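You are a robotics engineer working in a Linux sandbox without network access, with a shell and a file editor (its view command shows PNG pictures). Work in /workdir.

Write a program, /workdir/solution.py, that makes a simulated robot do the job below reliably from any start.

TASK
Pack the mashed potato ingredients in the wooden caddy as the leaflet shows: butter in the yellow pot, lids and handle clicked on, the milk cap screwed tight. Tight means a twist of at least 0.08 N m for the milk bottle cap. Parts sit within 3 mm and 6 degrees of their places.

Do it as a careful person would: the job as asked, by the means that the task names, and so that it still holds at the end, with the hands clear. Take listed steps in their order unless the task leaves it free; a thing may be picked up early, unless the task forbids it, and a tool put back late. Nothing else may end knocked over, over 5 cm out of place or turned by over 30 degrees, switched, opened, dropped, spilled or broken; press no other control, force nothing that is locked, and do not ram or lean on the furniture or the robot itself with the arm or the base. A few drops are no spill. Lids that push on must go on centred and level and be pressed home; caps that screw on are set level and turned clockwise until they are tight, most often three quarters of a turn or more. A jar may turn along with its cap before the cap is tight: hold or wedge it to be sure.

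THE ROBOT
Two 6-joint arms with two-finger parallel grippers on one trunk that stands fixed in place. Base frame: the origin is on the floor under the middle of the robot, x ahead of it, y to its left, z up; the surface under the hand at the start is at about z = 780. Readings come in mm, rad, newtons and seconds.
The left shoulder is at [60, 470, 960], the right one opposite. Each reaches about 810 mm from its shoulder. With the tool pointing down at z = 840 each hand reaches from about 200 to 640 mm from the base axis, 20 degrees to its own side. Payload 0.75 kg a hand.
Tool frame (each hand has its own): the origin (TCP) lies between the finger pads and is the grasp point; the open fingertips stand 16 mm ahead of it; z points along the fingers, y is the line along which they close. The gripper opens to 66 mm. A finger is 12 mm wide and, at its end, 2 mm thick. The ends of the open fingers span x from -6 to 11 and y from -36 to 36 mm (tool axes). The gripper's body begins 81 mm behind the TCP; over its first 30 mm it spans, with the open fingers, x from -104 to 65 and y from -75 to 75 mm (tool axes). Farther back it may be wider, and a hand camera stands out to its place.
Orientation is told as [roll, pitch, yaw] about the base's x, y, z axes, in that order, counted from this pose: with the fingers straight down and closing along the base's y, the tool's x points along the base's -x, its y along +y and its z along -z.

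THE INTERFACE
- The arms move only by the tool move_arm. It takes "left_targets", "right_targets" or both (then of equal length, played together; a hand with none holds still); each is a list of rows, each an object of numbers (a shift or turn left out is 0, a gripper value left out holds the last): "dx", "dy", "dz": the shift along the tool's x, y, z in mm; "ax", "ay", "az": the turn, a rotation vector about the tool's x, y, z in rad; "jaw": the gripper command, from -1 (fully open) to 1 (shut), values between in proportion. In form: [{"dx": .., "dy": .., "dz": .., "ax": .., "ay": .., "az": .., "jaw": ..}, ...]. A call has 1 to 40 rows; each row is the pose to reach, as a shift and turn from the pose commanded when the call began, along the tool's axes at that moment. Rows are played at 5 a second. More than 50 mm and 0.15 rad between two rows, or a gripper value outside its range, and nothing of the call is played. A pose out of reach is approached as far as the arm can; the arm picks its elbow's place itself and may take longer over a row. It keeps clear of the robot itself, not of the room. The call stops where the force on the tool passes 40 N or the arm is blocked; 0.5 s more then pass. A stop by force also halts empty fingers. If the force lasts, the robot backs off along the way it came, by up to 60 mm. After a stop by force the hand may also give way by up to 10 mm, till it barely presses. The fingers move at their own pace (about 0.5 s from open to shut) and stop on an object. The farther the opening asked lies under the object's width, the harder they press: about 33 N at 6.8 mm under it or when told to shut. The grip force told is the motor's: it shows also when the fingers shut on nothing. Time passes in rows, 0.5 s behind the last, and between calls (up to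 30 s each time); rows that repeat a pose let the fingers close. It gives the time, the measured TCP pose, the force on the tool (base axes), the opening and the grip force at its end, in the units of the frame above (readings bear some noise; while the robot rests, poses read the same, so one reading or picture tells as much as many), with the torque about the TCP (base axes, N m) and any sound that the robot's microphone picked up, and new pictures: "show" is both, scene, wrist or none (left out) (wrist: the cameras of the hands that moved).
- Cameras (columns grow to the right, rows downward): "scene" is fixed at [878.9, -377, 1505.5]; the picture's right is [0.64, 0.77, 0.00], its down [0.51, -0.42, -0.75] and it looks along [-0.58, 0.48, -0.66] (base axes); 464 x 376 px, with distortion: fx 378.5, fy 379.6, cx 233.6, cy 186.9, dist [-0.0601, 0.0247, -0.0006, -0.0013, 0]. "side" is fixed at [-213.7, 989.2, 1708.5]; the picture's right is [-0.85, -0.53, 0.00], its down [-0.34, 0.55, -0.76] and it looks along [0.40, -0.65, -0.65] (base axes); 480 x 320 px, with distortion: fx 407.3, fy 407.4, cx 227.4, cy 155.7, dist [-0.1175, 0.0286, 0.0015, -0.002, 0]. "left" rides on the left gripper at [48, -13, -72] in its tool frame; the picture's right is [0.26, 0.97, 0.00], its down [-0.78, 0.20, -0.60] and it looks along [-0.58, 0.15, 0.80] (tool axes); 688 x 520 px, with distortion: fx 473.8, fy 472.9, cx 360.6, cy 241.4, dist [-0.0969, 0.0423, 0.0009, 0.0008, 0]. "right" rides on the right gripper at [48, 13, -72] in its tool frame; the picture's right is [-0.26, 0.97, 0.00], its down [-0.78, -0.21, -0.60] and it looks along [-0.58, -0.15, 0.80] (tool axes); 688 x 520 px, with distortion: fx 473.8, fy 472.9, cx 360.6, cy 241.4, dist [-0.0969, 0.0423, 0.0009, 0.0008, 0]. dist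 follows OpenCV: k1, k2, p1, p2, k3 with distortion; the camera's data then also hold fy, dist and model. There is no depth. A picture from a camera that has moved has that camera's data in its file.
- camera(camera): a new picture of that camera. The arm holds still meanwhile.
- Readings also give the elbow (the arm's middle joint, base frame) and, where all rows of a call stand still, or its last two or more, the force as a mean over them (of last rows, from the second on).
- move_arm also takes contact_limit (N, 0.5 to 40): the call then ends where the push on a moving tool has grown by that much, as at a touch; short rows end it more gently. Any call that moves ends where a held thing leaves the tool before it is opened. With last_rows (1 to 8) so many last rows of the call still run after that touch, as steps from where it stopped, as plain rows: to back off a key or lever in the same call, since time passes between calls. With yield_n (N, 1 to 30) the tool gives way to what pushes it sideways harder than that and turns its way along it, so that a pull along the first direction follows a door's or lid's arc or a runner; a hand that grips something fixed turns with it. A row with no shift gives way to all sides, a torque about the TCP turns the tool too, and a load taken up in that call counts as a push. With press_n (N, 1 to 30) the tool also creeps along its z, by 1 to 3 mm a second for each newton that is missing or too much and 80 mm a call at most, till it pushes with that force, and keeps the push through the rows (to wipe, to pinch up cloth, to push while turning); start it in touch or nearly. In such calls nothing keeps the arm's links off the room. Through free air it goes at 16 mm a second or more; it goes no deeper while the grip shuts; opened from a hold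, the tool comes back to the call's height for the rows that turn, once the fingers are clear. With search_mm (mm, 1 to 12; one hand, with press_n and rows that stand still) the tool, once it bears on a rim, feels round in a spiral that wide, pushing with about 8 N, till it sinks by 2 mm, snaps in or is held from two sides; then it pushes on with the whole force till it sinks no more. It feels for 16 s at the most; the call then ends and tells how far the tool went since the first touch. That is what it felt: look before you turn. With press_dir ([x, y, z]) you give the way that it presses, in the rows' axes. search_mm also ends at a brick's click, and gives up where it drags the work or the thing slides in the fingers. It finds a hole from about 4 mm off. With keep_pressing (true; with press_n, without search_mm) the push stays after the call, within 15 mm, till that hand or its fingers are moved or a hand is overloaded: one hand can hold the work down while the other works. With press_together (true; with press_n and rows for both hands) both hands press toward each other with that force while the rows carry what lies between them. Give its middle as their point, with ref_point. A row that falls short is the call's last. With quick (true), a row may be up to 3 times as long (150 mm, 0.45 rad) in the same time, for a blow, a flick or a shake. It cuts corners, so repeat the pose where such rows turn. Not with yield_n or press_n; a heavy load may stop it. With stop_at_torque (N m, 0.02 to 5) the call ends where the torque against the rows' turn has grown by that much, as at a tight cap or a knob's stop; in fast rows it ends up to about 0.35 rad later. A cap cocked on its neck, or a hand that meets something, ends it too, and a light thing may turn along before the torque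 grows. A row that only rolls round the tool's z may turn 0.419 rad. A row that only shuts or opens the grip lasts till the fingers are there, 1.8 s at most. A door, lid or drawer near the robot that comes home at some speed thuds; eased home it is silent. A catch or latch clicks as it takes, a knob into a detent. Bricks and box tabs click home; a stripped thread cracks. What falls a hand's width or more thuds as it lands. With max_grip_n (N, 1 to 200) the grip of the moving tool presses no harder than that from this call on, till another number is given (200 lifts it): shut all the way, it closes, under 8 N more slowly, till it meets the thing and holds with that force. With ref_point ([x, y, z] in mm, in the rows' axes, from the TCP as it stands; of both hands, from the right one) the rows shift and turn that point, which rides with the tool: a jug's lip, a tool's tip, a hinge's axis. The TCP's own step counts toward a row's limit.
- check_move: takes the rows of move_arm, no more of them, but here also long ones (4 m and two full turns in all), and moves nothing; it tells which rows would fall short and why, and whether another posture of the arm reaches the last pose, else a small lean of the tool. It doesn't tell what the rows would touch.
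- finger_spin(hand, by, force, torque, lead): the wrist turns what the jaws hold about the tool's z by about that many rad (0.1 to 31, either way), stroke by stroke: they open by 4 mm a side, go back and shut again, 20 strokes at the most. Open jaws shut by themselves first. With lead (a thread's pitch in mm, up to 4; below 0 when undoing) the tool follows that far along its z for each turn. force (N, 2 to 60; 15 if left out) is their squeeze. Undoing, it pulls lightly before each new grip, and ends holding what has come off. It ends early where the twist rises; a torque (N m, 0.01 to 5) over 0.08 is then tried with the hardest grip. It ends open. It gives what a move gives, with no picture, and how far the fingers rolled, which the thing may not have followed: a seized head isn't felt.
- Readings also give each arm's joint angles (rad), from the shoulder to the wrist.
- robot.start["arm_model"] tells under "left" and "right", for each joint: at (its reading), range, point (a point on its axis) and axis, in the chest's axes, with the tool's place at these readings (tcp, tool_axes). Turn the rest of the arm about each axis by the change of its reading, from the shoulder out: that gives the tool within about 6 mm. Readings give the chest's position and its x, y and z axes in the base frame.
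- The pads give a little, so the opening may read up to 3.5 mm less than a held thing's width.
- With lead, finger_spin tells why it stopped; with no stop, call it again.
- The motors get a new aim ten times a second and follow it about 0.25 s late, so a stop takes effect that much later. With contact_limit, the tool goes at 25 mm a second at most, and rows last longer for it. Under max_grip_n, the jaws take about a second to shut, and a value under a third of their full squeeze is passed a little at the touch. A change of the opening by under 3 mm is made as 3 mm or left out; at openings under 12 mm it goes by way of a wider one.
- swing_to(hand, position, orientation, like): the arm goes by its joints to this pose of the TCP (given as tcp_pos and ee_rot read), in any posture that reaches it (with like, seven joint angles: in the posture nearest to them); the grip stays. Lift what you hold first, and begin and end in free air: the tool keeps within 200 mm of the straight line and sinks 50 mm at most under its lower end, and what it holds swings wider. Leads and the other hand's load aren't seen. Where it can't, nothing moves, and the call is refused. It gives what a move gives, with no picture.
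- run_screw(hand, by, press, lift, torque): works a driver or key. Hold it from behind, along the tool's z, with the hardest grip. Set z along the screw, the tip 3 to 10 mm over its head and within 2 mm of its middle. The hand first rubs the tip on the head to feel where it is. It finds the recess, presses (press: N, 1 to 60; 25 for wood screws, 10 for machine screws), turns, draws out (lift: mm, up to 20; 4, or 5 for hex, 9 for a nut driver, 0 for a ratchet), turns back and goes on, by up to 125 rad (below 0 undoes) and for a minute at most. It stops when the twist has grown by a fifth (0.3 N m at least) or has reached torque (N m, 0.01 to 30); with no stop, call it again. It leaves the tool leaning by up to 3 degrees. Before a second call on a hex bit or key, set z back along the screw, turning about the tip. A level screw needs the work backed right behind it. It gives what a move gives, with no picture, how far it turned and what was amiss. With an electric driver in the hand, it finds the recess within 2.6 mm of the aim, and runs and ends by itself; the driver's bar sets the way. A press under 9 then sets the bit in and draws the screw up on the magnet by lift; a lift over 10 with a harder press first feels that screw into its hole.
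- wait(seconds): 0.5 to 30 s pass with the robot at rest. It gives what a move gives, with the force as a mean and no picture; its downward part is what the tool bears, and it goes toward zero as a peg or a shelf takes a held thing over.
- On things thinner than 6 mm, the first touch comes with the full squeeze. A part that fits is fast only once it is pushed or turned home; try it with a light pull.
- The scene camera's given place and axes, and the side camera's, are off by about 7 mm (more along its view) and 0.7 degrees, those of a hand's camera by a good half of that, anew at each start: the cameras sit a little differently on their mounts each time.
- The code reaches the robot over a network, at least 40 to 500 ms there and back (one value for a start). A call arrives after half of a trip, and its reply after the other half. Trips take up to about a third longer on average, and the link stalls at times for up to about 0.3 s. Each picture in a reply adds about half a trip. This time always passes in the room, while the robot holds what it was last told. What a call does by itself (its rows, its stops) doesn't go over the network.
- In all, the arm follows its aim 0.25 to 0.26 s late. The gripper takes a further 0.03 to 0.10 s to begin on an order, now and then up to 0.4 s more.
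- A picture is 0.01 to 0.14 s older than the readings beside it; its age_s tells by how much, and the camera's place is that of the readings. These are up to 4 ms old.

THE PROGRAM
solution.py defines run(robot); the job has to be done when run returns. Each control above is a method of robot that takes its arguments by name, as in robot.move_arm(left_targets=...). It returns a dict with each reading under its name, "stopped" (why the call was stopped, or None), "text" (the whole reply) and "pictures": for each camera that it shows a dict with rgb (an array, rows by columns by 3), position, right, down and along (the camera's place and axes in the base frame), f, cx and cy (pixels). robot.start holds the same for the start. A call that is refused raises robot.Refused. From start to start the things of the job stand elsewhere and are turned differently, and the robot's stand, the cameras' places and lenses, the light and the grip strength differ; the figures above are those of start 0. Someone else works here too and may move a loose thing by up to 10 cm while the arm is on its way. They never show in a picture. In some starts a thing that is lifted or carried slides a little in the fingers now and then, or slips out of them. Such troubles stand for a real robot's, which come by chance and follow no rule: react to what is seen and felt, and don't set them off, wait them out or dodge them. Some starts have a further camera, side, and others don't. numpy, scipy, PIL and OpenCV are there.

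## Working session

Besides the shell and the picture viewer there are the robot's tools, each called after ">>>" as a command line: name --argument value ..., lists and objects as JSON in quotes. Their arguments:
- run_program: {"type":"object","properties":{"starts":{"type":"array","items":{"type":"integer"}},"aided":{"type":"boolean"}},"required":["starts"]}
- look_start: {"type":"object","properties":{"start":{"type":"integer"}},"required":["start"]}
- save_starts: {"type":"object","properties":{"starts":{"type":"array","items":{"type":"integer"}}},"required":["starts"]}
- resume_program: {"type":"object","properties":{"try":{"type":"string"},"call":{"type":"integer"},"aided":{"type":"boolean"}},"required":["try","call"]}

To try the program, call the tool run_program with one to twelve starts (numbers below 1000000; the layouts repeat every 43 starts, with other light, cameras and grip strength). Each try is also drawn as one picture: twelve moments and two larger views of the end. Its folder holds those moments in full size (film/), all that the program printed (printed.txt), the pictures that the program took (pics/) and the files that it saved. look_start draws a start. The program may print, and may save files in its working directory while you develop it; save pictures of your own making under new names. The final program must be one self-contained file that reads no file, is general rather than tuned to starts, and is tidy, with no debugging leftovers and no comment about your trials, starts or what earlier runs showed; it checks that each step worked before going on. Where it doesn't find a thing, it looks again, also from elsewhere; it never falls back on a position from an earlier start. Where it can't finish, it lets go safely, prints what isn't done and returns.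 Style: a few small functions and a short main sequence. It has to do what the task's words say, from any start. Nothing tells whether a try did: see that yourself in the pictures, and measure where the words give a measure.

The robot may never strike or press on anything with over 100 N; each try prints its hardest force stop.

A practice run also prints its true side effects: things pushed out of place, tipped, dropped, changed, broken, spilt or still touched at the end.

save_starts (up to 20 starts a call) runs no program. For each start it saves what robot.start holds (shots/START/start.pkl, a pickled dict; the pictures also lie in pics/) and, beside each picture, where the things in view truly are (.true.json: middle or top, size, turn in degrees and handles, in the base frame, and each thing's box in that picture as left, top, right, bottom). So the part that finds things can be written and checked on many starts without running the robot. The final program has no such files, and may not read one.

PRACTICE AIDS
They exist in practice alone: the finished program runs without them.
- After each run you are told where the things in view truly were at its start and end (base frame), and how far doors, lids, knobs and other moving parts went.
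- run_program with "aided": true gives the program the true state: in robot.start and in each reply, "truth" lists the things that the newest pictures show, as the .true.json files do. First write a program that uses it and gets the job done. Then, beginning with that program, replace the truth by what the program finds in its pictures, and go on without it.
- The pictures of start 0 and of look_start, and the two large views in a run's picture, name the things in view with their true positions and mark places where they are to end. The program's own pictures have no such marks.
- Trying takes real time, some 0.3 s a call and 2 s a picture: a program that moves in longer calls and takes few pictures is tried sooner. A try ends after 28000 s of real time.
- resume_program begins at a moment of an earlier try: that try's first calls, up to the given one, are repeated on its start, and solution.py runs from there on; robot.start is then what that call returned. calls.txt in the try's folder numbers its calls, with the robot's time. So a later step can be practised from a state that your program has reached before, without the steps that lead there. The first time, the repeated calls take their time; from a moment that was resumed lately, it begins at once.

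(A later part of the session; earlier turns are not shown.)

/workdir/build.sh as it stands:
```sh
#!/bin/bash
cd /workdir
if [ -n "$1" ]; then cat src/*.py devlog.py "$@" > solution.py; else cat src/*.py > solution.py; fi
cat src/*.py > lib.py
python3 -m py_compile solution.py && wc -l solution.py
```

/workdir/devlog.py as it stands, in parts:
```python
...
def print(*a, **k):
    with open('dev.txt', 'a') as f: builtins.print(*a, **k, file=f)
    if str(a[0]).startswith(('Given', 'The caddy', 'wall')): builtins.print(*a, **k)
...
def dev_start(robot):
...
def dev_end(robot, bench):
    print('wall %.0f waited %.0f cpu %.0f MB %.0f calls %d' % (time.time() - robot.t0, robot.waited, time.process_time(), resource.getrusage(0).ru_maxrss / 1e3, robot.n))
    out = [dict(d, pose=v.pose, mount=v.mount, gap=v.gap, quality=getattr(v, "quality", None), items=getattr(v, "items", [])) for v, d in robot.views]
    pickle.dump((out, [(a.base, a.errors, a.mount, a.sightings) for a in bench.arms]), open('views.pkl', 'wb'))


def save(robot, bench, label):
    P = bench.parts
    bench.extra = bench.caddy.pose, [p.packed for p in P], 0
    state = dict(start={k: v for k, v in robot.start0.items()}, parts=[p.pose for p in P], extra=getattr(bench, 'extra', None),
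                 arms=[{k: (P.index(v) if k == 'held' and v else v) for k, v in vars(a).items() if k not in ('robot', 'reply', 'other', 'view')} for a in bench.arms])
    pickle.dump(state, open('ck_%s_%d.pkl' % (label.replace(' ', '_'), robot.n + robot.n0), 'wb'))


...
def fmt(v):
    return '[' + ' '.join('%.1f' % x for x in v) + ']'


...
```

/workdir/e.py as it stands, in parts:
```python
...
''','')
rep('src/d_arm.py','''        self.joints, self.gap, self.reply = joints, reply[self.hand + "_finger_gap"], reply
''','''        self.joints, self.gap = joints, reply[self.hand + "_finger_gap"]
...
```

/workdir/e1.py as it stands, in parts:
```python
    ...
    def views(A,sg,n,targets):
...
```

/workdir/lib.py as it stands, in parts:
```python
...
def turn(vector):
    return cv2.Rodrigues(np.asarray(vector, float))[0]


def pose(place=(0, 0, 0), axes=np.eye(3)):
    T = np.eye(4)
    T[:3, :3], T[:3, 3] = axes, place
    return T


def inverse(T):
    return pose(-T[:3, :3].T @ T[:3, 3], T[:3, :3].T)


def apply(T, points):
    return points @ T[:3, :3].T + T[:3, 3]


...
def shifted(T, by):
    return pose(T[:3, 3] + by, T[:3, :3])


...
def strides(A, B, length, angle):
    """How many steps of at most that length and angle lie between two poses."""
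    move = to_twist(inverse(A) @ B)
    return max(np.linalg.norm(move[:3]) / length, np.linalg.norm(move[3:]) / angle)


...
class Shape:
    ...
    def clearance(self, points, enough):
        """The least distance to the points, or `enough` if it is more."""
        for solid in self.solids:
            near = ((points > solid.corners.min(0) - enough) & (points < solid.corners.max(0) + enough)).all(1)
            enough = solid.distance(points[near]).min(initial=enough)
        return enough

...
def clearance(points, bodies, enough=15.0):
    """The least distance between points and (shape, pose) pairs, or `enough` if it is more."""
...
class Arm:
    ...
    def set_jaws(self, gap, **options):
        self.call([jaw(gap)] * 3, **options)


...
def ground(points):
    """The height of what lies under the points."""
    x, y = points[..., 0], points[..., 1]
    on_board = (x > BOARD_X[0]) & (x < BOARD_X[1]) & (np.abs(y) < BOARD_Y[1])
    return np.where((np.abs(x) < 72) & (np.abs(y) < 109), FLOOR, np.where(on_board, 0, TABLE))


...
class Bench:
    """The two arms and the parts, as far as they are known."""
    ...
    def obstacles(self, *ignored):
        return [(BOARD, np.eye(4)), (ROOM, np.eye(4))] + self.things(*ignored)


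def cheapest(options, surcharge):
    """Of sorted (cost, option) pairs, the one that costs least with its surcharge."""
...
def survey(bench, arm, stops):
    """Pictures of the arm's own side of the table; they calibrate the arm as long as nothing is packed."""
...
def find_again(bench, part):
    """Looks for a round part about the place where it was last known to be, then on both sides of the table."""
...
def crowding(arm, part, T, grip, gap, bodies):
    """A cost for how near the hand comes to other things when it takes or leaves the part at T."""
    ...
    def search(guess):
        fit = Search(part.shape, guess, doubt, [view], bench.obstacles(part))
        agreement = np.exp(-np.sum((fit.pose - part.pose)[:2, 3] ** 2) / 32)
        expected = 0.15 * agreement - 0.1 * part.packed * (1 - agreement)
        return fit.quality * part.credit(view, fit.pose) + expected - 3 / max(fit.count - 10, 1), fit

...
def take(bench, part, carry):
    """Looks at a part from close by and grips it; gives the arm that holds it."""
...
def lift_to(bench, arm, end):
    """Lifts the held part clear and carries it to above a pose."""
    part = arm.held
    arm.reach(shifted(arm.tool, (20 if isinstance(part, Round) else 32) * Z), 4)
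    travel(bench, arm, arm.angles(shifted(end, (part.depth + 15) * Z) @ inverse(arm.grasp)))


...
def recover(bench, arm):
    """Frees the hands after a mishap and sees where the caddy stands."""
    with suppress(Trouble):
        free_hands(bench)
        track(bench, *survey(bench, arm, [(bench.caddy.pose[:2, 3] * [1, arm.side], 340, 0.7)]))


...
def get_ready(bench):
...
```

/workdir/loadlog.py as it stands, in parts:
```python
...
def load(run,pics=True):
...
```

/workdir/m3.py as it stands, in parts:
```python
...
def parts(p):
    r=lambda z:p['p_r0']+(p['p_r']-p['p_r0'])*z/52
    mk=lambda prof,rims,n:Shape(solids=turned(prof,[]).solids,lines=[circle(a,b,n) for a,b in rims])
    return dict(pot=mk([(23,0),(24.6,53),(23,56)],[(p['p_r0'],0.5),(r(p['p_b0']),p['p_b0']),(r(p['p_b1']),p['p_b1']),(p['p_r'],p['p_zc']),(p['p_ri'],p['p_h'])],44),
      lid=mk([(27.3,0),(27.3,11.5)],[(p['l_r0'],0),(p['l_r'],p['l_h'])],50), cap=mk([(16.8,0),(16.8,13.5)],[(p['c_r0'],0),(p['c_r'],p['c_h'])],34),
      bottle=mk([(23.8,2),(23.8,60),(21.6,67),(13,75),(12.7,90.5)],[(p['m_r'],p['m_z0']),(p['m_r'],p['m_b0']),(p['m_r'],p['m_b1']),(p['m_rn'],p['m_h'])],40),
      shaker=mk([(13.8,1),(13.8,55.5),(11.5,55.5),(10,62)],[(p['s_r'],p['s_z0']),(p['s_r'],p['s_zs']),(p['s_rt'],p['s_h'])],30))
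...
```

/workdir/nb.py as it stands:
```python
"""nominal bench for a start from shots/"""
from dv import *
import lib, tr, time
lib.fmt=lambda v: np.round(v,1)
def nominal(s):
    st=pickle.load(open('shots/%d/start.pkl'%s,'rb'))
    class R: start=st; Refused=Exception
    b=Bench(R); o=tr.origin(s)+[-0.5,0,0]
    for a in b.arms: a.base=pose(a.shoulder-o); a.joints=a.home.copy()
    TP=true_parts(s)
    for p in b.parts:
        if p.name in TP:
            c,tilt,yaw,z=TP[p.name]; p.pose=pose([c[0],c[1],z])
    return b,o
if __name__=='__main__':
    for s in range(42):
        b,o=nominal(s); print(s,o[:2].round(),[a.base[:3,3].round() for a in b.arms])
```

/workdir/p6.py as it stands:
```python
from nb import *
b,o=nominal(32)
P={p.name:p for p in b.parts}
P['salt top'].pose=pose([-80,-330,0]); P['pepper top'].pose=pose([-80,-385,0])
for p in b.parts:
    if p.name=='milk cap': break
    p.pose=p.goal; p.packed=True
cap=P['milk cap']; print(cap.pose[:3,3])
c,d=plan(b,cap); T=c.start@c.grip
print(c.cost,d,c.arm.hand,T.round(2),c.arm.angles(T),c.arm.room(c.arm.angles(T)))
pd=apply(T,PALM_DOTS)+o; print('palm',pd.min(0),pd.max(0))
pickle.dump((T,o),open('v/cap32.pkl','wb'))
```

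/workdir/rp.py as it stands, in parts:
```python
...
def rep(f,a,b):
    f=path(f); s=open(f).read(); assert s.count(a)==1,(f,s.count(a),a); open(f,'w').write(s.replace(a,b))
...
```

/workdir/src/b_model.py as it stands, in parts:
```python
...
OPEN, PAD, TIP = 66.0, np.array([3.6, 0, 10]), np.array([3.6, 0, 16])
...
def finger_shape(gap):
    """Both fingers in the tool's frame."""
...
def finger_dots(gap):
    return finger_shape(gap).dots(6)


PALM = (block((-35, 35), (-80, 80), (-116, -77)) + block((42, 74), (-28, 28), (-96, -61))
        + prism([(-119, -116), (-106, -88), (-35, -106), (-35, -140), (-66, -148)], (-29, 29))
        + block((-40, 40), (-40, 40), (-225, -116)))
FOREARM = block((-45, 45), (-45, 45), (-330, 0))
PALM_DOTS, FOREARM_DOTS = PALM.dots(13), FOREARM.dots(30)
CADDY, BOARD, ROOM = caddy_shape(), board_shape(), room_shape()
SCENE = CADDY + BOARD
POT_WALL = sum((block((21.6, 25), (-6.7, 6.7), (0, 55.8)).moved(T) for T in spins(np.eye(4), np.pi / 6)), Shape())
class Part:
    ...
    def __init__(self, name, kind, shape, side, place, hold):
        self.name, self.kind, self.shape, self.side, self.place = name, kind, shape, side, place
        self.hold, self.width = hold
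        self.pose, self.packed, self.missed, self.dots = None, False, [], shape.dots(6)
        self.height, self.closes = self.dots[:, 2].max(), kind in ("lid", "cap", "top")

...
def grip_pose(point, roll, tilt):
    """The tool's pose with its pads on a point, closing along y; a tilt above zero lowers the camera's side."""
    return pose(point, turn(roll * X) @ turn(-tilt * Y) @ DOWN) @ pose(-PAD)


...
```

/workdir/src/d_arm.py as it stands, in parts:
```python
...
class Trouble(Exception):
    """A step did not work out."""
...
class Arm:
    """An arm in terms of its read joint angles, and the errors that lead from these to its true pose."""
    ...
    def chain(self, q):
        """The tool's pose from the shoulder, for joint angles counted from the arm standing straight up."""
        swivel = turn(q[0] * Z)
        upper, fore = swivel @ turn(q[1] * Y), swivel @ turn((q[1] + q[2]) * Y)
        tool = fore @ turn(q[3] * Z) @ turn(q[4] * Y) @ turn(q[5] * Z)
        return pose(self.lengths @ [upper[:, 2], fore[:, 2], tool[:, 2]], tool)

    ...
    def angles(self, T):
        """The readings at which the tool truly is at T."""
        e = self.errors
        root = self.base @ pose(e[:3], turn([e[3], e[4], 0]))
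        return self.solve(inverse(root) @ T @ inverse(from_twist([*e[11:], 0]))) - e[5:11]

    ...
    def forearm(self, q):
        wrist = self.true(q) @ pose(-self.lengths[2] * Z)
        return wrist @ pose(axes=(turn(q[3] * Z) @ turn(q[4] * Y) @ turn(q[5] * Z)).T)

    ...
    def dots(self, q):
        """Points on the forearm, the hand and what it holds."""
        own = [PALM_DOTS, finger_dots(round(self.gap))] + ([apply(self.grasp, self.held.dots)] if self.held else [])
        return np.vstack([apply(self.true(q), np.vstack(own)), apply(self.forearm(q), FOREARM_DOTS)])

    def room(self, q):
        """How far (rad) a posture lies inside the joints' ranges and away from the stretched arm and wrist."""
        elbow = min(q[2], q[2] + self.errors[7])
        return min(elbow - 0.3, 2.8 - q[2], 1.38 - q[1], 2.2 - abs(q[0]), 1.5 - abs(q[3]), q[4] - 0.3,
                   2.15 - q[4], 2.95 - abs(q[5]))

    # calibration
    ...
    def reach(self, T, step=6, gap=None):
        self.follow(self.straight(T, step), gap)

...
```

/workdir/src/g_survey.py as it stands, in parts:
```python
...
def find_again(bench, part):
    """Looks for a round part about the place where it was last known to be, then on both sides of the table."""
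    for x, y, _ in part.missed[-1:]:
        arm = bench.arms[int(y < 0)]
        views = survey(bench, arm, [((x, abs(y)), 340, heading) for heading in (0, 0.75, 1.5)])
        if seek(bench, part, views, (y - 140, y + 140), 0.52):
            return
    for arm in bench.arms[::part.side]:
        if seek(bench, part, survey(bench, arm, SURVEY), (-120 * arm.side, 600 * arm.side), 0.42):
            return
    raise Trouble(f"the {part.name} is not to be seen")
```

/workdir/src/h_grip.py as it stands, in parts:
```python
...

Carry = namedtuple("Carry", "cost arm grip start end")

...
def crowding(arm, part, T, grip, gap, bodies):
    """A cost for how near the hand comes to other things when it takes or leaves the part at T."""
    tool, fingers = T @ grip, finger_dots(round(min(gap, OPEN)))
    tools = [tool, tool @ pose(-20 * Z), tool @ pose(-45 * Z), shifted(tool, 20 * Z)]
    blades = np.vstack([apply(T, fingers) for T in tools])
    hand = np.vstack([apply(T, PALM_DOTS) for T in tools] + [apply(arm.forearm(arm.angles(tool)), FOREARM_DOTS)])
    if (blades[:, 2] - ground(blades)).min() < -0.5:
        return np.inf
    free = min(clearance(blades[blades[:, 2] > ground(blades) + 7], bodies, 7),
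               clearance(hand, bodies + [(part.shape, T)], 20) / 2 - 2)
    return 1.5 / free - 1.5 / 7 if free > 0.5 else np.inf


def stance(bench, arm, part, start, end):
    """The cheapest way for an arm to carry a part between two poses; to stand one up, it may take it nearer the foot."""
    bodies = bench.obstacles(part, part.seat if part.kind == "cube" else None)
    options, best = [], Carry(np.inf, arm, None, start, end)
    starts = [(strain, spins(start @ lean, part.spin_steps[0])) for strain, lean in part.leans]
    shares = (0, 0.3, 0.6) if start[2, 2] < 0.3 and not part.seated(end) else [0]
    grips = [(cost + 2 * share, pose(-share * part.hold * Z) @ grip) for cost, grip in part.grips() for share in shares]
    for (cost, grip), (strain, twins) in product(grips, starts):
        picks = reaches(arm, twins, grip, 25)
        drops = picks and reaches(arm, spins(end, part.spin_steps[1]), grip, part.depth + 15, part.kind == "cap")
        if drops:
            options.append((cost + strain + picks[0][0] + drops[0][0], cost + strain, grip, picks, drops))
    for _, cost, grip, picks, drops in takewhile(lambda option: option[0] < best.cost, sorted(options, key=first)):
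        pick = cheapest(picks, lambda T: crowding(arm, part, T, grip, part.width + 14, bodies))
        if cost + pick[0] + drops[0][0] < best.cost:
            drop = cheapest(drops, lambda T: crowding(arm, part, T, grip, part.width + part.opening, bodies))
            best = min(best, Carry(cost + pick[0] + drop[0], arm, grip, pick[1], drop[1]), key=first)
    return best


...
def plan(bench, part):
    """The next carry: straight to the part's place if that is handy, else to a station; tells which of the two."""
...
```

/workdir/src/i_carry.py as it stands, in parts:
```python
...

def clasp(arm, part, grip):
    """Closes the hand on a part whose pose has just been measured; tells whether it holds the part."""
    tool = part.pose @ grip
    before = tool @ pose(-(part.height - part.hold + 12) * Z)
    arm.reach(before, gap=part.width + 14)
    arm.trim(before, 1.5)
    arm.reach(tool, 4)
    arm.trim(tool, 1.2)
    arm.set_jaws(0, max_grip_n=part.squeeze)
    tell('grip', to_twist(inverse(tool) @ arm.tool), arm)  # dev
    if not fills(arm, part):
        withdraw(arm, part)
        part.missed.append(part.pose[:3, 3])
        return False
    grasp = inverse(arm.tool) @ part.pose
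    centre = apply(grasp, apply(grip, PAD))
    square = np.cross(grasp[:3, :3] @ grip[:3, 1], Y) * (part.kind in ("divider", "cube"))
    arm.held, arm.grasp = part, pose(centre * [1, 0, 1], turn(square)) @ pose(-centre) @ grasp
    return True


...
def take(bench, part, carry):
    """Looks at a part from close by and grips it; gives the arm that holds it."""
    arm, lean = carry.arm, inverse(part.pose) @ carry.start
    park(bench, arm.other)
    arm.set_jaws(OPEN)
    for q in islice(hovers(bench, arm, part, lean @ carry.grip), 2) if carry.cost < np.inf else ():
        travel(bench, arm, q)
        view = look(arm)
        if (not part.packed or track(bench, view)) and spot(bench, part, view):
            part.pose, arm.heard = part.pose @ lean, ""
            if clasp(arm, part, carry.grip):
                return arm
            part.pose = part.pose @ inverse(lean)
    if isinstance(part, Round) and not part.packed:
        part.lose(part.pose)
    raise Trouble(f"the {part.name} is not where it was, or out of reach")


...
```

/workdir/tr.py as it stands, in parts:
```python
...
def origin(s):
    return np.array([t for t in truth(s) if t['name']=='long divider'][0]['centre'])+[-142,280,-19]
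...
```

```bash
cd /workdir; for d in runs/04[0-6]_start*; do f=$d/dev.txt; [ -f $f ] || f=$d/printed.txt; awk -v d=$d '/^[a-z].* (left|right) (True|False) cost/{last=$0} /Trying again/{print d, "|", substr(last,1,50), "|", substr($0,15,90)}' $f; done | grep -v "046_start3[24].*not" | cut -c6- | head -80; ls -d runs/04[0-6]_start* | wc -l
```

```text
040_start0 | yellow pot left True cost 0.04 tilt 5 t642 call 20 | the left hand finds no free way
040_start0 | yellow pot left True cost 0.04 tilt 5 t739 call 23 | the left hand finds no free way
040_start0 | yellow pot left True cost 0.04 tilt 5 t826 call 26 | the left hand finds no free way
040_start0 | yellow pot left True cost 0.04 tilt 5 t912 call 28 | the left hand finds no free way
040_start0 | salt right True cost 0.02 tilt 5 t1676 call 634 | the right hand finds no free way
040_start0 | pepper right True cost 0.00 tilt 0 t1811 call 686 | the right hand finds no free way
040_start13 | green lid left True cost 1.31 tilt 40 t1216 call 4 | the green lid does not snap home
040_start13 | green lid right True cost 0.17 tilt 0 t1312 call 4 | the green lid is not where it was, or out of reach
040_start13 | green lid right True cost 0.17 tilt 0 t1312 call 4 | the green lid is not to be seen
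040_start13 | green lid right True cost 0.17 tilt 0 t1312 call 4 | the green lid is not to be seen
040_start13 | green lid right True cost 0.17 tilt 0 t1312 call 4 | the green lid is not to be seen
040_start13 | green lid right True cost 0.17 tilt 0 t1312 call 4 | the green lid is not to be seen
040_start13 | green lid right True cost 0.17 tilt 0 t1312 call 4 | the green lid is not to be seen
040_start13 | green lid right True cost 0.17 tilt 0 t1312 call 4 | the green lid is not to be seen
040_start13 | green lid right True cost 0.17 tilt 0 t1312 call 4 | the green lid is not to be seen
040_start13 | green lid right True cost 0.17 tilt 0 t1312 call 4 | the green lid is not to be seen
040_start13 | green lid right True cost 0.17 tilt 0 t1312 call 4 | the green lid is not to be seen
040_start13 | green lid right True cost 0.17 tilt 0 t1312 call 4 | the green lid is not to be seen
040_start18 | salt right True cost 0.15 tilt 15 t1460 call 581 | the right hand finds no free way
040_start18 | pepper right True cost 1.41 tilt 45 t1622 call 645 | the right hand finds no free way
040_start18 | pepper right True cost 0.02 tilt 5 t1720 call 671 | the right hand finds no free way
040_start18 | pepper top right True cost 0.12 tilt 5 t1904 call  | the right hand finds no free way
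040_start20 | green pot left True cost 0.01 tilt 0 t817 call 269 | the left hand finds no free way
040_start20 | pepper top right True cost 0.12 tilt 5 t1662 call  | the right hand finds no free way
040_start25 | blue pot left True cost 0.02 tilt 5 t1047 call 317 | the left hand finds no free way
040_start25 | purple lid left True cost 0.17 tilt 0 t1455 call 4 | the purple lid is not where it was, or out of reach
040_start25 | salt right True cost 0.12 tilt 10 t1833 call 625 | the right hand finds no free way
040_start25 | handle left True cost 1.48 tilt 44 t2266 call 784 | the yellow lid is not where it was, or out of reach
040_start3 | right short divider right True cost 0.35 tilt 10 t | the right short divider does not go in
040_start3 | blue pot left True cost 0.70 tilt 30 t1206 call 39 | the left hand finds no free way
040_start3 | salt right True cost 1.81 tilt 50 t1952 call 756 | the right hand finds no free way
040_start3 | pepper right True cost 0.02 tilt 0 t2150 call 826 | the right hand finds no free way
040_start3 | pepper right True cost 0.02 tilt 0 t2232 call 853 | the right hand finds no free way
040_start3 | pepper right True cost 0.02 tilt 0 t2305 call 880 | the right hand finds no free way
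040_start3 | pepper right True cost 0.02 tilt 0 t2377 call 905 | the right hand finds no free way
040_start3 | pepper right True cost 0.02 tilt 0 t2450 call 930 | the right hand finds no free way
040_start3 | pepper right True cost 0.02 tilt 0 t2523 call 956 | the right hand finds no free way
040_start3 | pepper right True cost 0.02 tilt 0 t2597 call 982 | the right hand finds no free way
040_start9 | left short divider left True cost 0.32 tilt 5 t526 | the fingers missed the left short divider
040_start9 | salt right True cost 0.46 tilt 25 t1728 call 621 | the salt is not where it was, or out of reach
040_start9 | pepper right True cost 0.19 tilt 15 t1841 call 662 | the right hand finds no free way
040_start9 | pepper top right True cost 0.26 tilt 15 t2064 call | the right hand finds no free way
040_start9 | handle left True cost 2.47 tilt 53 t2249 call 822 | the yellow lid is not seen in its place
040_start9 | handle left True cost 2.47 tilt 53 t2249 call 822 | the yellow lid is not to be seen
040_start9 | handle left True cost 2.47 tilt 53 t2249 call 822 | the yellow lid is not to be seen
040_start9 | handle left True cost 2.47 tilt 53 t2249 call 822 | the yellow lid is not to be seen
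040_start9 | handle left True cost 2.47 tilt 53 t2249 call 822 | the yellow lid is not to be seen
040_start9 | handle left True cost 2.47 tilt 53 t2249 call 822 | the yellow lid is not to be seen
041_start21 | yellow lid left True cost 0.17 tilt 0 t934 call 32 | the left hand was stopped: stopped in row 8 (left hand): the held thing left the tool; the
041_start27 | yellow pot left True cost 0.06 tilt 10 t856 call 2 | the yellow pot is not where it was, or out of reach
041_start46 | purple pot left True cost 0.17 tilt 15 t944 call 3 | the purple pot is not where it was, or out of reach
041_start46 | yellow lid left True cost inf False t1077 call 368 | the yellow lid is not where it was, or out of reach
041_start52 | long divider left True cost 0.59 tilt 15 t337 call | the fingers missed the long divider
041_start52 | long divider left True cost 0.48 tilt 15 t387 call | the fingers missed the long divider
041_start52 | long divider left True cost 0.48 tilt 15 t433 call | the fingers missed the long divider
041_start52 | long divider left True cost 0.48 tilt 15 t485 call | the fingers missed the long divider
041_start52 | long divider left True cost 0.47 tilt 15 t533 call | the fingers missed the long divider
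041_start52 | long divider left True cost 0.48 tilt 15 t584 call | the fingers missed the long divider
041_start52 | long divider left True cost 0.48 tilt 15 t632 call | the fingers missed the long divider
041_start52 | long divider left True cost 0.49 tilt 15 t681 call | the fingers missed the long divider
041_start52 | long divider left True cost 0.54 tilt 15 t733 call | the fingers missed the long divider
041_start52 | long divider left True cost 0.53 tilt 15 t780 call | the fingers missed the long divider
041_start52 | long divider left True cost 0.57 tilt 15 t826 call | the fingers missed the long divider
041_start56 | yellow pot left True cost 3.11 tilt 50 t624 call 2 | the yellow pot is not where it was, or out of reach
042_start10 | salt right True cost 0.01 tilt 0 t1313 call 504 | the salt is not where it was, or out of reach
042_start10 | salt right True cost 0.01 tilt 0 t1347 call 518 | the salt is not where it was, or out of reach
042_start10 | salt right True cost 0.01 tilt 0 t1430 call 549 | the salt is not where it was, or out of reach
042_start10 | salt right True cost 0.01 tilt 0 t1430 call 549 | the salt is not to be seen
042_start10 | salt right True cost 0.01 tilt 0 t1430 call 549 | the salt is not to be seen
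042_start10 | salt right True cost 0.01 tilt 0 t1430 call 549 | the salt is not to be seen
042_start10 | salt right True cost 0.01 tilt 0 t1430 call 549 | the salt is not to be seen
042_start10 | salt right True cost 0.01 tilt 0 t1430 call 549 | the salt is not to be seen
042_start10 | salt right True cost 0.01 tilt 0 t1430 call 549 | the salt is not to be seen
042_start10 | salt right True cost 0.01 tilt 0 t1430 call 549 | the salt is not to be seen
042_start10 | salt right True cost 0.01 tilt 0 t1430 call 549 | the salt is not to be seen
042_start10 | salt right True cost 0.01 tilt 0 t1430 call 549 | the salt is not to be seen
042_start11 | butter left True cost 0.05 tilt 5 t891 call 297 | the butter is not seen in its place
042_start11 | butter left True cost 0.05 tilt 5 t891 call 297 | the butter is not to be seen
042_start11 | butter left True cost 0.05 tilt 5 t891 call 297 | the butter is not to be seen
042_start11 | butter left True cost 0.05 tilt 5 t891 call 297 | the butter is not to be seen
73
```

```bash
cd /workdir; for d in runs/04[0-6]_start*; do f=$d/dev.txt; [ -f $f ] || f=$d/printed.txt; awk -v d=$d '/^[a-z].* (left|right) (True|False) cost/{last=$0} /Trying again.*(stopped|come off|swung)/{print d, "|", substr(last,1,44), "|", substr($0,15,90)}' $f; done | cut -c6-; for d in runs/046_start*; do echo $d $(cut -c1-80 $d/printed.txt | uniq -c | tr '\n' '|' | cut -c1-300); done
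```

```text
041_start21 | yellow lid left True cost 0.17 tilt 0 t934 c | the left hand was stopped: stopped in row 8 (left hand): the held thing left the tool; the
042_start5 | blue pot left True cost 0.07 tilt 10 t810 ca | the left hand was stopped: stopped in row 8 (left hand): the held thing left the tool; the
043_start24 | salt right True cost 0.03 tilt 0 t1541 call  | the right hand was stopped: stopped in row 6 (right hand): the held thing left the tool; t
043_start29 | purple lid left True cost 0.21 tilt 0 t1221  | the left hand was stopped: stopped in row 3 (left hand): the held thing left the tool; the
044_start51 | salt right True cost 0.18 tilt 15 t1395 call | the right hand was stopped: stopped in row 5 (right hand): the held thing left the tool; t
045_start54 | yellow pot left True cost 0.11 tilt 10 t732  | the left hand was stopped: stopped in row 9 (left hand): the held thing left the tool; the
045_start60 | milk cap right True cost 0.21 tilt 15 t1313  | the right hand was stopped: stopped in row 1 (right hand): the held thing left the tool; t
046_start34 |  | the right hand was stopped: stopped in row 11 (right hand): the held thing left the tool; 
046_start40 |  | the cap has come off
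runs/046_start30 1 The caddy is packed.|
runs/046_start31 1 The caddy is packed.|
runs/046_start32 2 Trying again: the milk cap is not where it was, or out of reach| 10 Trying again: the milk cap is not to be seen| 1 Given up: the milk cap does not come to sit in its place. Still to pack: ['milk |
runs/046_start33 1 The caddy is packed.|
runs/046_start34 1 Trying again: the right hand was stopped: stopped in row 11 (right hand): the he| 11 Trying again: the long divider is not where it was, or out of reach| 1 Given up: the long divider does not come to sit in its place. Still to pack: ['l|
runs/046_start35 1 The caddy is packed.|
runs/046_start36 1 The caddy is packed.|
runs/046_start37 1 Trying again: the yellow pot is not where it was, or out of reach| 1 The caddy is packed.|
runs/046_start38 1 Trying again: the green pot is not where it was, or out of reach| 1 The caddy is packed.|
runs/046_start39 1 The caddy is packed.|
runs/046_start40 1 Trying again: the cap has come off| 1 The caddy is packed.|
runs/046_start41 1 The caddy is packed.|
```

```bash
cd /workdir; cat rp.py
python3 - <<'E'
from rp import rep
rep('src/b_model.py','''PALM_DOTS, FOREARM_DOTS = PALM.dots(13), FOREARM.dots(30)
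''','''PALM_DOTS, FOREARM_DOTS = PALM.dots(13), FOREARM.dots(30)
HAND_DOTS = np.vstack([PALM.dots(30), finger_shape(OPEN).dots(12)])
''')
rep('src/d_arm.py','''    def room(self, q):
        """How far (rad) a posture lies inside the joints' ranges and away from the stretched arm and wrist."""
        elbow = min(q[2], q[2] + self.errors[7])
        return min(elbow - 0.3, 2.8 - q[2], 1.38 - q[1], 2.2 - abs(q[0]), 1.5 - abs(q[3]), q[4] - 0.3,
                   2.15 - q[4], 2.95 - abs(q[5]))
''','''    def leeway(self, q):
        """How far (mm) the hand is from the robot's stand and the arm's column, which the robot keeps it out of."""
        x, y, z = apply(self.chain(q), HAND_DOTS).T
        return min(np.maximum(x - 125, z + 128).min(), np.maximum(np.hypot(x, y) - 101, z + 50).min())

    def room(self, q):
        """How far (rad) a posture lies inside the joints' ranges and away from the stretched arm, wrist and stand."""
        elbow = min(q[2], q[2] + self.errors[7])
        room = min(elbow - 0.3, 2.8 - q[2], 1.38 - q[1], 2.2 - abs(q[0]), 1.5 - abs(q[3]), q[4] - 0.3,
                   2.15 - q[4], 2.95 - abs(q[5]))
        return min(room, self.leeway(q) / 60) if room > -0.03 else room
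''')
E
./build.sh; python3 p6.py
```

```text
def path(f): return '/workdir/src/'+f if not f.startswith(('/','t_')) and f[1]=='_' else f
def rep(f,a,b):
    f=path(f); s=open(f).read(); assert s.count(a)==1,(f,s.count(a),a); open(f,'w').write(s.replace(a,b))
def cut(f,a,b,new):
    f=path(f); s=open(f).read(); i=s.index(a); j=s.index(b,i) if b else len(s); open(f,'w').write(s[:i]+new+s[j:])
1938 solution.py
[-107. -441.  -12.]Traceback (most recent call last):
  File "/workdir/p6.py", line 9, in <module>
    c,d=plan(b,cap); T=c.start@c.grip
                       ~~~~~~~^~~~~~~
ValueError: matmul: Input operand 1 does not have enough dimensions (has 0, gufunc core with signature (n?,k),(k,m?)->(n?,m?) requires 1)
```

```bash
cd /workdir; python3 - <<'E'
from rp import rep
rep('src/b_model.py','''HAND_DOTS = np.vstack([PALM.dots(30), finger_shape(OPEN).dots(12)])
''','')
rep('src/d_arm.py','''    def leeway(self, q):
        """How far (mm) the hand is from the robot's stand and the arm's column, which the robot keeps it out of."""
        x, y, z = apply(self.chain(q), HAND_DOTS).T
        return min(np.maximum(x - 125, z + 128).min(), np.maximum(np.hypot(x, y) - 101, z + 50).min())

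    def room(self, q):
        """How far (rad) a posture lies inside the joints' ranges and away from the stretched arm, wrist and stand."""
        elbow = min(q[2], q[2] + self.errors[7])
        room = min(elbow - 0.3, 2.8 - q[2], 1.38 - q[1], 2.2 - abs(q[0]), 1.5 - abs(q[3]), q[4] - 0.3,
                   2.15 - q[4], 2.95 - abs(q[5]))
        return min(room, self.leeway(q) / 60) if room > -0.03 else room
''','''    def room(self, q):
        """How far (rad) a posture lies inside the joints' ranges and away from the stretched arm and wrist."""
        elbow = min(q[2], q[2] + self.errors[7])
        return min(elbow - 0.3, 2.8 - q[2], 1.38 - q[1], 2.2 - abs(q[0]), 1.5 - abs(q[3]), q[4] - 0.3,
                   2.15 - q[4], 2.95 - abs(q[5]))

    def leeway(self, q, gap):
        """How far (mm) the hand is from the robot's stand and the arm's column, which the robot keeps it away from."""
        x, y, z = apply(self.chain(q), np.vstack([PALM_DOTS, finger_dots(round(gap))])).T
        return min(np.maximum(x - 121, z + 133).min(), np.maximum(np.hypot(x, y) - 96, z + 55).min())
''')
E
./build.sh; cat > p8.py <<'E'
from nb import *
b,o=nominal(32); arm=b.arms[1]; arm.base=pose(arm.shoulder)
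o=pickle.load(open('runs/050_start32/probe.pkl','rb'))
D={r[:4]:r[4] for r in o}
for y in (-200,-391):
  for tilt in (-15,0,15):
    for g in (66,45,20): print(y,tilt,g,[x and x>0 and round(arm.leeway(arm.angles(pose([x,y,780],turn(np.radians(yaw)*Z))@grip_pose(9*Z,0,np.radians(tilt))),g)) for yaw in (-90,-40,-20,0,20,40,90) for x in [D.get((g,y,yaw,tilt))]])
b,o=nominal(32); arm=b.arms[1]
P={p.name:p for p in b.parts}
P['salt top'].pose=pose([-80,-330,0]); P['pepper top'].pose=pose([-80,-385,0]); cap=P['milk cap']
bodies=b.obstacles(cap)
for gap in (49,43):
 for tilt in range(-35,6,5):
  g=grip_pose(9*Z,0,np.radians(tilt)); r=[]
  for yaw in range(-75,76,15):
    T=cap.pose@pose(axes=turn(np.radians(yaw)*Z)); q=arm.angles(T@g)
    r.append('%5s'%('-' if arm.room(q)<0 else 'X' if crowding(arm,cap,T,g,gap,bodies)==np.inf else round(arm.leeway(q,gap))))
  print(gap,'%4d'%tilt,*r)
E
python3 p8.py
```

```text
1936 solution.py
-200 -15 66 [-1, -2, -5, -4, -4, -1, -1]
-200 -15 45 [-2, -4, -4, -5, -4, -4, -2]
-200 -15 20 [-2, -3, -4, -4, -4, -2, -2]
-200 0 66 [-1, -1, -2, -3, -2, -1, -1]
-200 0 45 [-3, -2, -3, -3, -3, -2, -3]
-200 0 20 [-2, -2, -3, -3, -3, -2, -2]
-200 15 66 [-1, 2, 2, 3, 2, 2, -1]
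-200 15 45 [-1, 1, 2, 2, 2, 1, -1]
-200 15 20 [-1, 2, 3, 3, 3, 2, -1]
-391 -15 66 [3, -2, -4, -7, -4, -1, -1]
-391 -15 45 [7, -2, -3, -6, -3, -2, -1]
-391 -15 20 [6, -6, -5, -7, -5, -3, -2]
-391 0 66 [-1, -1, -2, -17, -1, -1, -1]
-391 0 45 [6, 0, -5, -15, 2, 0, 3]
-391 0 20 [4, -1, -11, -17, -1, 2, 2]
-391 15 66 [-1, 2, -8, None, None, None, 0]
-391 15 45 [-1, 2, -9, None, None, None, 3]
-391 15 20 [-1, 1, -11, None, None, None, 2]
49  -35   -10     X     X     X     X     X     X     X     X     X    -8
49  -30   -10     X     X     X     X     X     X     X     X     X    -8
49  -25   -10    -6     X     X     X     X     X     X     X     X    -9
49  -20   -10    -6     X     X     X     X     X     X     X     X    -9
49  -15   -10    -7     X     X     X     X     X     X    -3    -7   -10
49  -10   -10    -8     X     X     X     X     X     X    -5    -8   -10
49   -5   -11    -9     X     X     X     X     X     X    -7    -9   -11
49    0   -12   -10     X     X     X     X     X     X    -8   -10   -12
49    5   -12   -11     X     X     X     X     X     X   -10   -11   -12
43  -35   -10     X     X     X     X     X     X     X     X     X    -6
43  -30   -10     X     5     X     X     X     X     X     X     X    -6
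43  -25   -10    -5     3     X     X     X     X     X     X     X    -6
43  -20   -10    -6     0     X     X     X     X     X     X     X    -6
43  -15   -10    -6    -3     X     X     X     X     X    -1    -6    -6
43  -10   -10    -7    -7     X     X     X     X     X    -3    -7    -7
43   -5   -10    -7    -9     X     X     X     X     X    -5    -7    -7
43    0   -10    -8   -11     X     X     X     X     X    -7    -8    -8
43    5   -10   -10   -13     X     X     X     X     X   -10   -10   -10
```

```bash
cd /workdir; cat > p9.py <<'E'
from nb import *
import re
b,o32=nominal(32); arm=b.arms[1]; out=[]
g=grip_pose(9*Z,0,np.radians(-25))
for f in sorted(glob.glob('runs/04[1-5]_start*/views.pkl')):
    s=int(re.search(r'start(\d+)',f).group(1))%43
    try: _,A=pickle.load(open(f,'rb'))
    except Exception as e: continue
    if s>41: continue
    o=tr.origin(s)+[-0.5,0,0]
    arm.base,arm.errors=A[1][0],A[1][1]
    T=pose(np.array([211,-391,780])-o,turn(-0.785*Z))@g; q=arm.angles(T)
    out.append([*(arm.chain(q)[:3,3]+arm.shoulder-o-T[:3,3]),arm.leeway(q,43)])
out=np.array(out); print(len(out),out.mean(0),out.std(0)); print(np.sort(out[:,3]).round())
E
python3 p9.py
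```

```text
53 [ 0.09  0.73 -0.87  2.86] [2.75 1.93 2.29 2.56]
[-1. -1. -1. -1. -0. -0. -0. -0. -0.  0.  0.  0.  1.  1.  1.  1.  1.  2.  2.  2.  2.  2.  3.  3.  3.  3.  3.  3.  3.  3.  3.  3.  3.  3.  4.  4.  4.  4.  4.  4.  4.  5.
  5.  5.  6.  6.  6.  7.  7.  7.  8.  8.  9.]
```

```bash
cd /workdir; python3 - <<'E'
from rp import rep
rep('h_grip.py','Carry = namedtuple("Carry", "cost arm grip start end")','Carry = namedtuple("Carry", "cost arm grip gap start end")')
rep('h_grip.py','''    hand = np.vstack([apply(T, PALM_DOTS) for T in tools] + [apply(arm.forearm(arm.angles(tool)), FOREARM_DOTS)])
    if (blades[:, 2] - ground(blades)).min() < -0.5:
        return np.inf
    free = min(clearance(blades[blades[:, 2] > ground(blades) + 7], bodies, 7),
               clearance(hand, bodies + [(part.shape, T)], 20) / 2 - 2)
    return 1.5 / free - 1.5 / 7 if free > 0.5 else np.inf
''','''    if (blades[:, 2] - ground(blades)).min() < -0.5:
        return np.inf
    q = arm.angles(tool)
    hand = np.vstack([apply(T, PALM_DOTS) for T in tools] + [apply(arm.forearm(q), FOREARM_DOTS)])
    free = min(clearance(blades[blades[:, 2] > ground(blades) + 7], bodies, 7), arm.leeway(q, gap) / 2 + 1.5,
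               clearance(hand, bodies + [(part.shape, T)], 20) / 2 - 2)
    failures = sum(strides(tool, failed, 20, 0.2) < 1 for failed in part.failed_grips)
    return 1.5 / free - 1.5 / 7 + failures if free > 0.5 else np.inf
''')
rep('h_grip.py','''    tool, fingers = T @ grip, finger_dots(round(min(gap, OPEN)))
''','''    tool, gap = T @ grip, round(min(gap, OPEN))
''')
rep('h_grip.py','apply(T, fingers) for T in tools','apply(T, finger_dots(gap)) for T in tools')
rep('d_arm.py','finger_dots(round(gap))])).T','finger_dots(gap)])).T')
rep('h_grip.py','Carry(np.inf, arm, None, start, end)','Carry(np.inf, arm, None, None, start, end)')
rep('h_grip.py','''        pick = cheapest(picks, lambda T: crowding(arm, part, T, grip, part.width + 14, bodies))
''','''        picks = sorted([(cost + risk, (gap, T)) for cost, T in picks for risk, gap in part.gaps], key=first)
        pick = cheapest(picks, lambda way: crowding(arm, part, way[1], grip, way[0], bodies))
''')
rep('h_grip.py','Carry(cost + pick[0] + drop[0], arm, grip, pick[1], drop[1])','Carry(cost + pick[0] + drop[0], arm, grip, *pick[1], drop[1])')
rep('b_model.py','''        self.pose, self.packed, self.missed, self.dots = None, False, [], shape.dots(6)
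''','''        self.gaps = [(0, self.width + 14), (1.5, self.width + 8)]  # how wide the fingers may go round it, with a cost
        self.pose, self.packed, self.missed, self.failed_grips, self.dots = None, False, [], [], shape.dots(6)
''')
rep('i_carry.py','''def clasp(arm, part, grip):
    """Closes the hand on a part whose pose has just been measured; tells whether it holds the part."""
    tool = part.pose @ grip
    before = tool @ pose(-(part.height - part.hold + 12) * Z)
    arm.reach(before, gap=part.width + 14)
''','''def clasp(arm, part, grip, gap):
    """Closes the hand on a part whose pose has just been measured; tells whether it holds the part."""
    tool = part.pose @ grip
    before = tool @ pose(-(part.height - part.hold + 12) * Z)
    arm.reach(before, gap=gap)
''')
rep('i_carry.py','''            if clasp(arm, part, carry.grip):
                return arm
            part.pose = part.pose @ inverse(lean)
''','''            if clasp(arm, part, carry.grip, carry.gap):
                return arm
            part.pose = part.pose @ inverse(lean)
        part.failed_grips.append(carry.start @ carry.grip)
''')
rep('g_survey.py','''    raise Trouble(f"the {part.name} is not to be seen")''','''    del part.missed[:-1]
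    raise Trouble(f"the {part.name} is not to be seen")''')
E
grep -n "self.width" src/b_model.py; ./build.sh; python3 p6.py
```

```text
79:        self.hold, self.width = hold
80:        self.gaps = [(0, self.width + 14), (1.5, self.width + 8)]  # how wide the fingers may go round it, with a cost
142:        self.shape, self.width = box((-12.2, 12.2), (-12.2, 12.2), (0.3, 24.7)), 25
1942 solution.py
[-107. -441.  -12.]
2.8404323863856575 True right [[  -0.66    0.71   -0.24 -102.19]
 [   0.66    0.71    0.24 -445.81]
 [   0.34    0.     -0.94    5.17]
 [   0.      0.      0.      1.  ]] [0.13 0.26 2.44 0.43 0.71 0.55] 0.3551528124669203
palm [ 154.11 -523.44  843.6 ] [ 342.94 -334.61 1022.28]
```

```bash
cd /workdir; python3 - <<'E'
from rp import rep
rep('b_model.py','''        self.gaps = [(0, self.width + 14), (1.5, self.width + 8)]  # how wide the fingers may go round it, with a cost
''','')
rep('h_grip.py','''        picks = sorted([(cost + risk, (gap, T)) for cost, T in picks for risk, gap in part.gaps], key=first)
''','''        picks = sorted([(fee + risk, (part.width + spare, T)) for fee, T in picks for risk, spare in SPARES], key=first)
''')
rep('h_grip.py','''start end")
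''','''start end")
SPARES = (0, 14), (1.5, 8)  # the cost of opening the fingers only so many mm wider than the part
''')
E
cat > t_f.py <<'E'


WALL = 7500


def run(robot):
    import os, re, zlib
    seed = zlib.crc32(robot.start['pictures']['left']['rgb'].tobytes()); rnd = np.random.default_rng(seed)
    print('cwd', os.getcwd(), seed)
    robot = dev_start(robot); bench = Bench(robot); P = {p.name: p for p in bench.parts}
    try:
        get_ready(bench); save(robot, bench, 'ready')
        cap = P['milk cap']
        if cap.pose[1, 3] < -425 and cap.pose[0, 3] < -95:
            for p in bench.parts[:13]:
                if p.name == 'milk bottle': home = p.pose; p.pose = p.goal
            for attempt in range(5):
                try:
                    if cap.pose is None: find_again(bench, cap)
                    carry, direct = plan(bench, cap); P['milk bottle'].pose = home
                    q = carry.arm.angles(carry.start @ carry.grip) if carry.grip is not None else None
                    print('CAP', fmt(cap.pose[:3, 3]), direct, '%.2f' % carry.cost, carry.gap, q is not None and (np.round((carry.start @ carry.grip)[:3, :3], 2).tolist(), carry.arm.leeway(q, round(carry.gap))))
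                    arm = take(bench, cap, carry)
                    lift_to(bench, arm, shifted(cap.pose, [0, 0, 10])); print('CAP lifted', arm.gap, attempt)
                    break
                except Trouble as t:
                    print('Trying again', t); recover(bench, bench.arms[1])
                finally:
                    P['milk bottle'].pose = P['milk bottle'].goal
            return
        for part in bench.parts[:2]:
            carry, direct = plan(bench, part); arm = take(bench, part, carry)
            arm.reach(shifted(arm.tool, 30 * Z), 4)
            by, roll = rnd.choice([-1, 1]) * rnd.uniform(2, 8), rnd.uniform(-0.15, 0.15)
            T = part.pose @ pose([0, by, 30], turn(roll * X)) @ inverse(arm.grasp)
            if arm.room(arm.angles(T)) > -0.05: arm.reach(T, 4)
            arm.set_jaws(OPEN); arm.held = None
            arm.reach(shifted(arm.tool, 15 * Z), 4)
            print('DROP', part.name, by, roll); save(robot, bench, 'drop')
            x, y = part.pose[:2, 3]; part.pose = None
            views = survey(bench, bench.arms[1], [((x, abs(y)), 300, heading) for heading in (0, 0.75, 1.5)])
            print('   views up to call', robot.n, [t for t in arm.reply.get('truth', []) if 'divider' in t['name']])
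    finally:
        dev_end(robot, bench)
E
./build.sh t_f.py
```

```text
2131 solution.py
```

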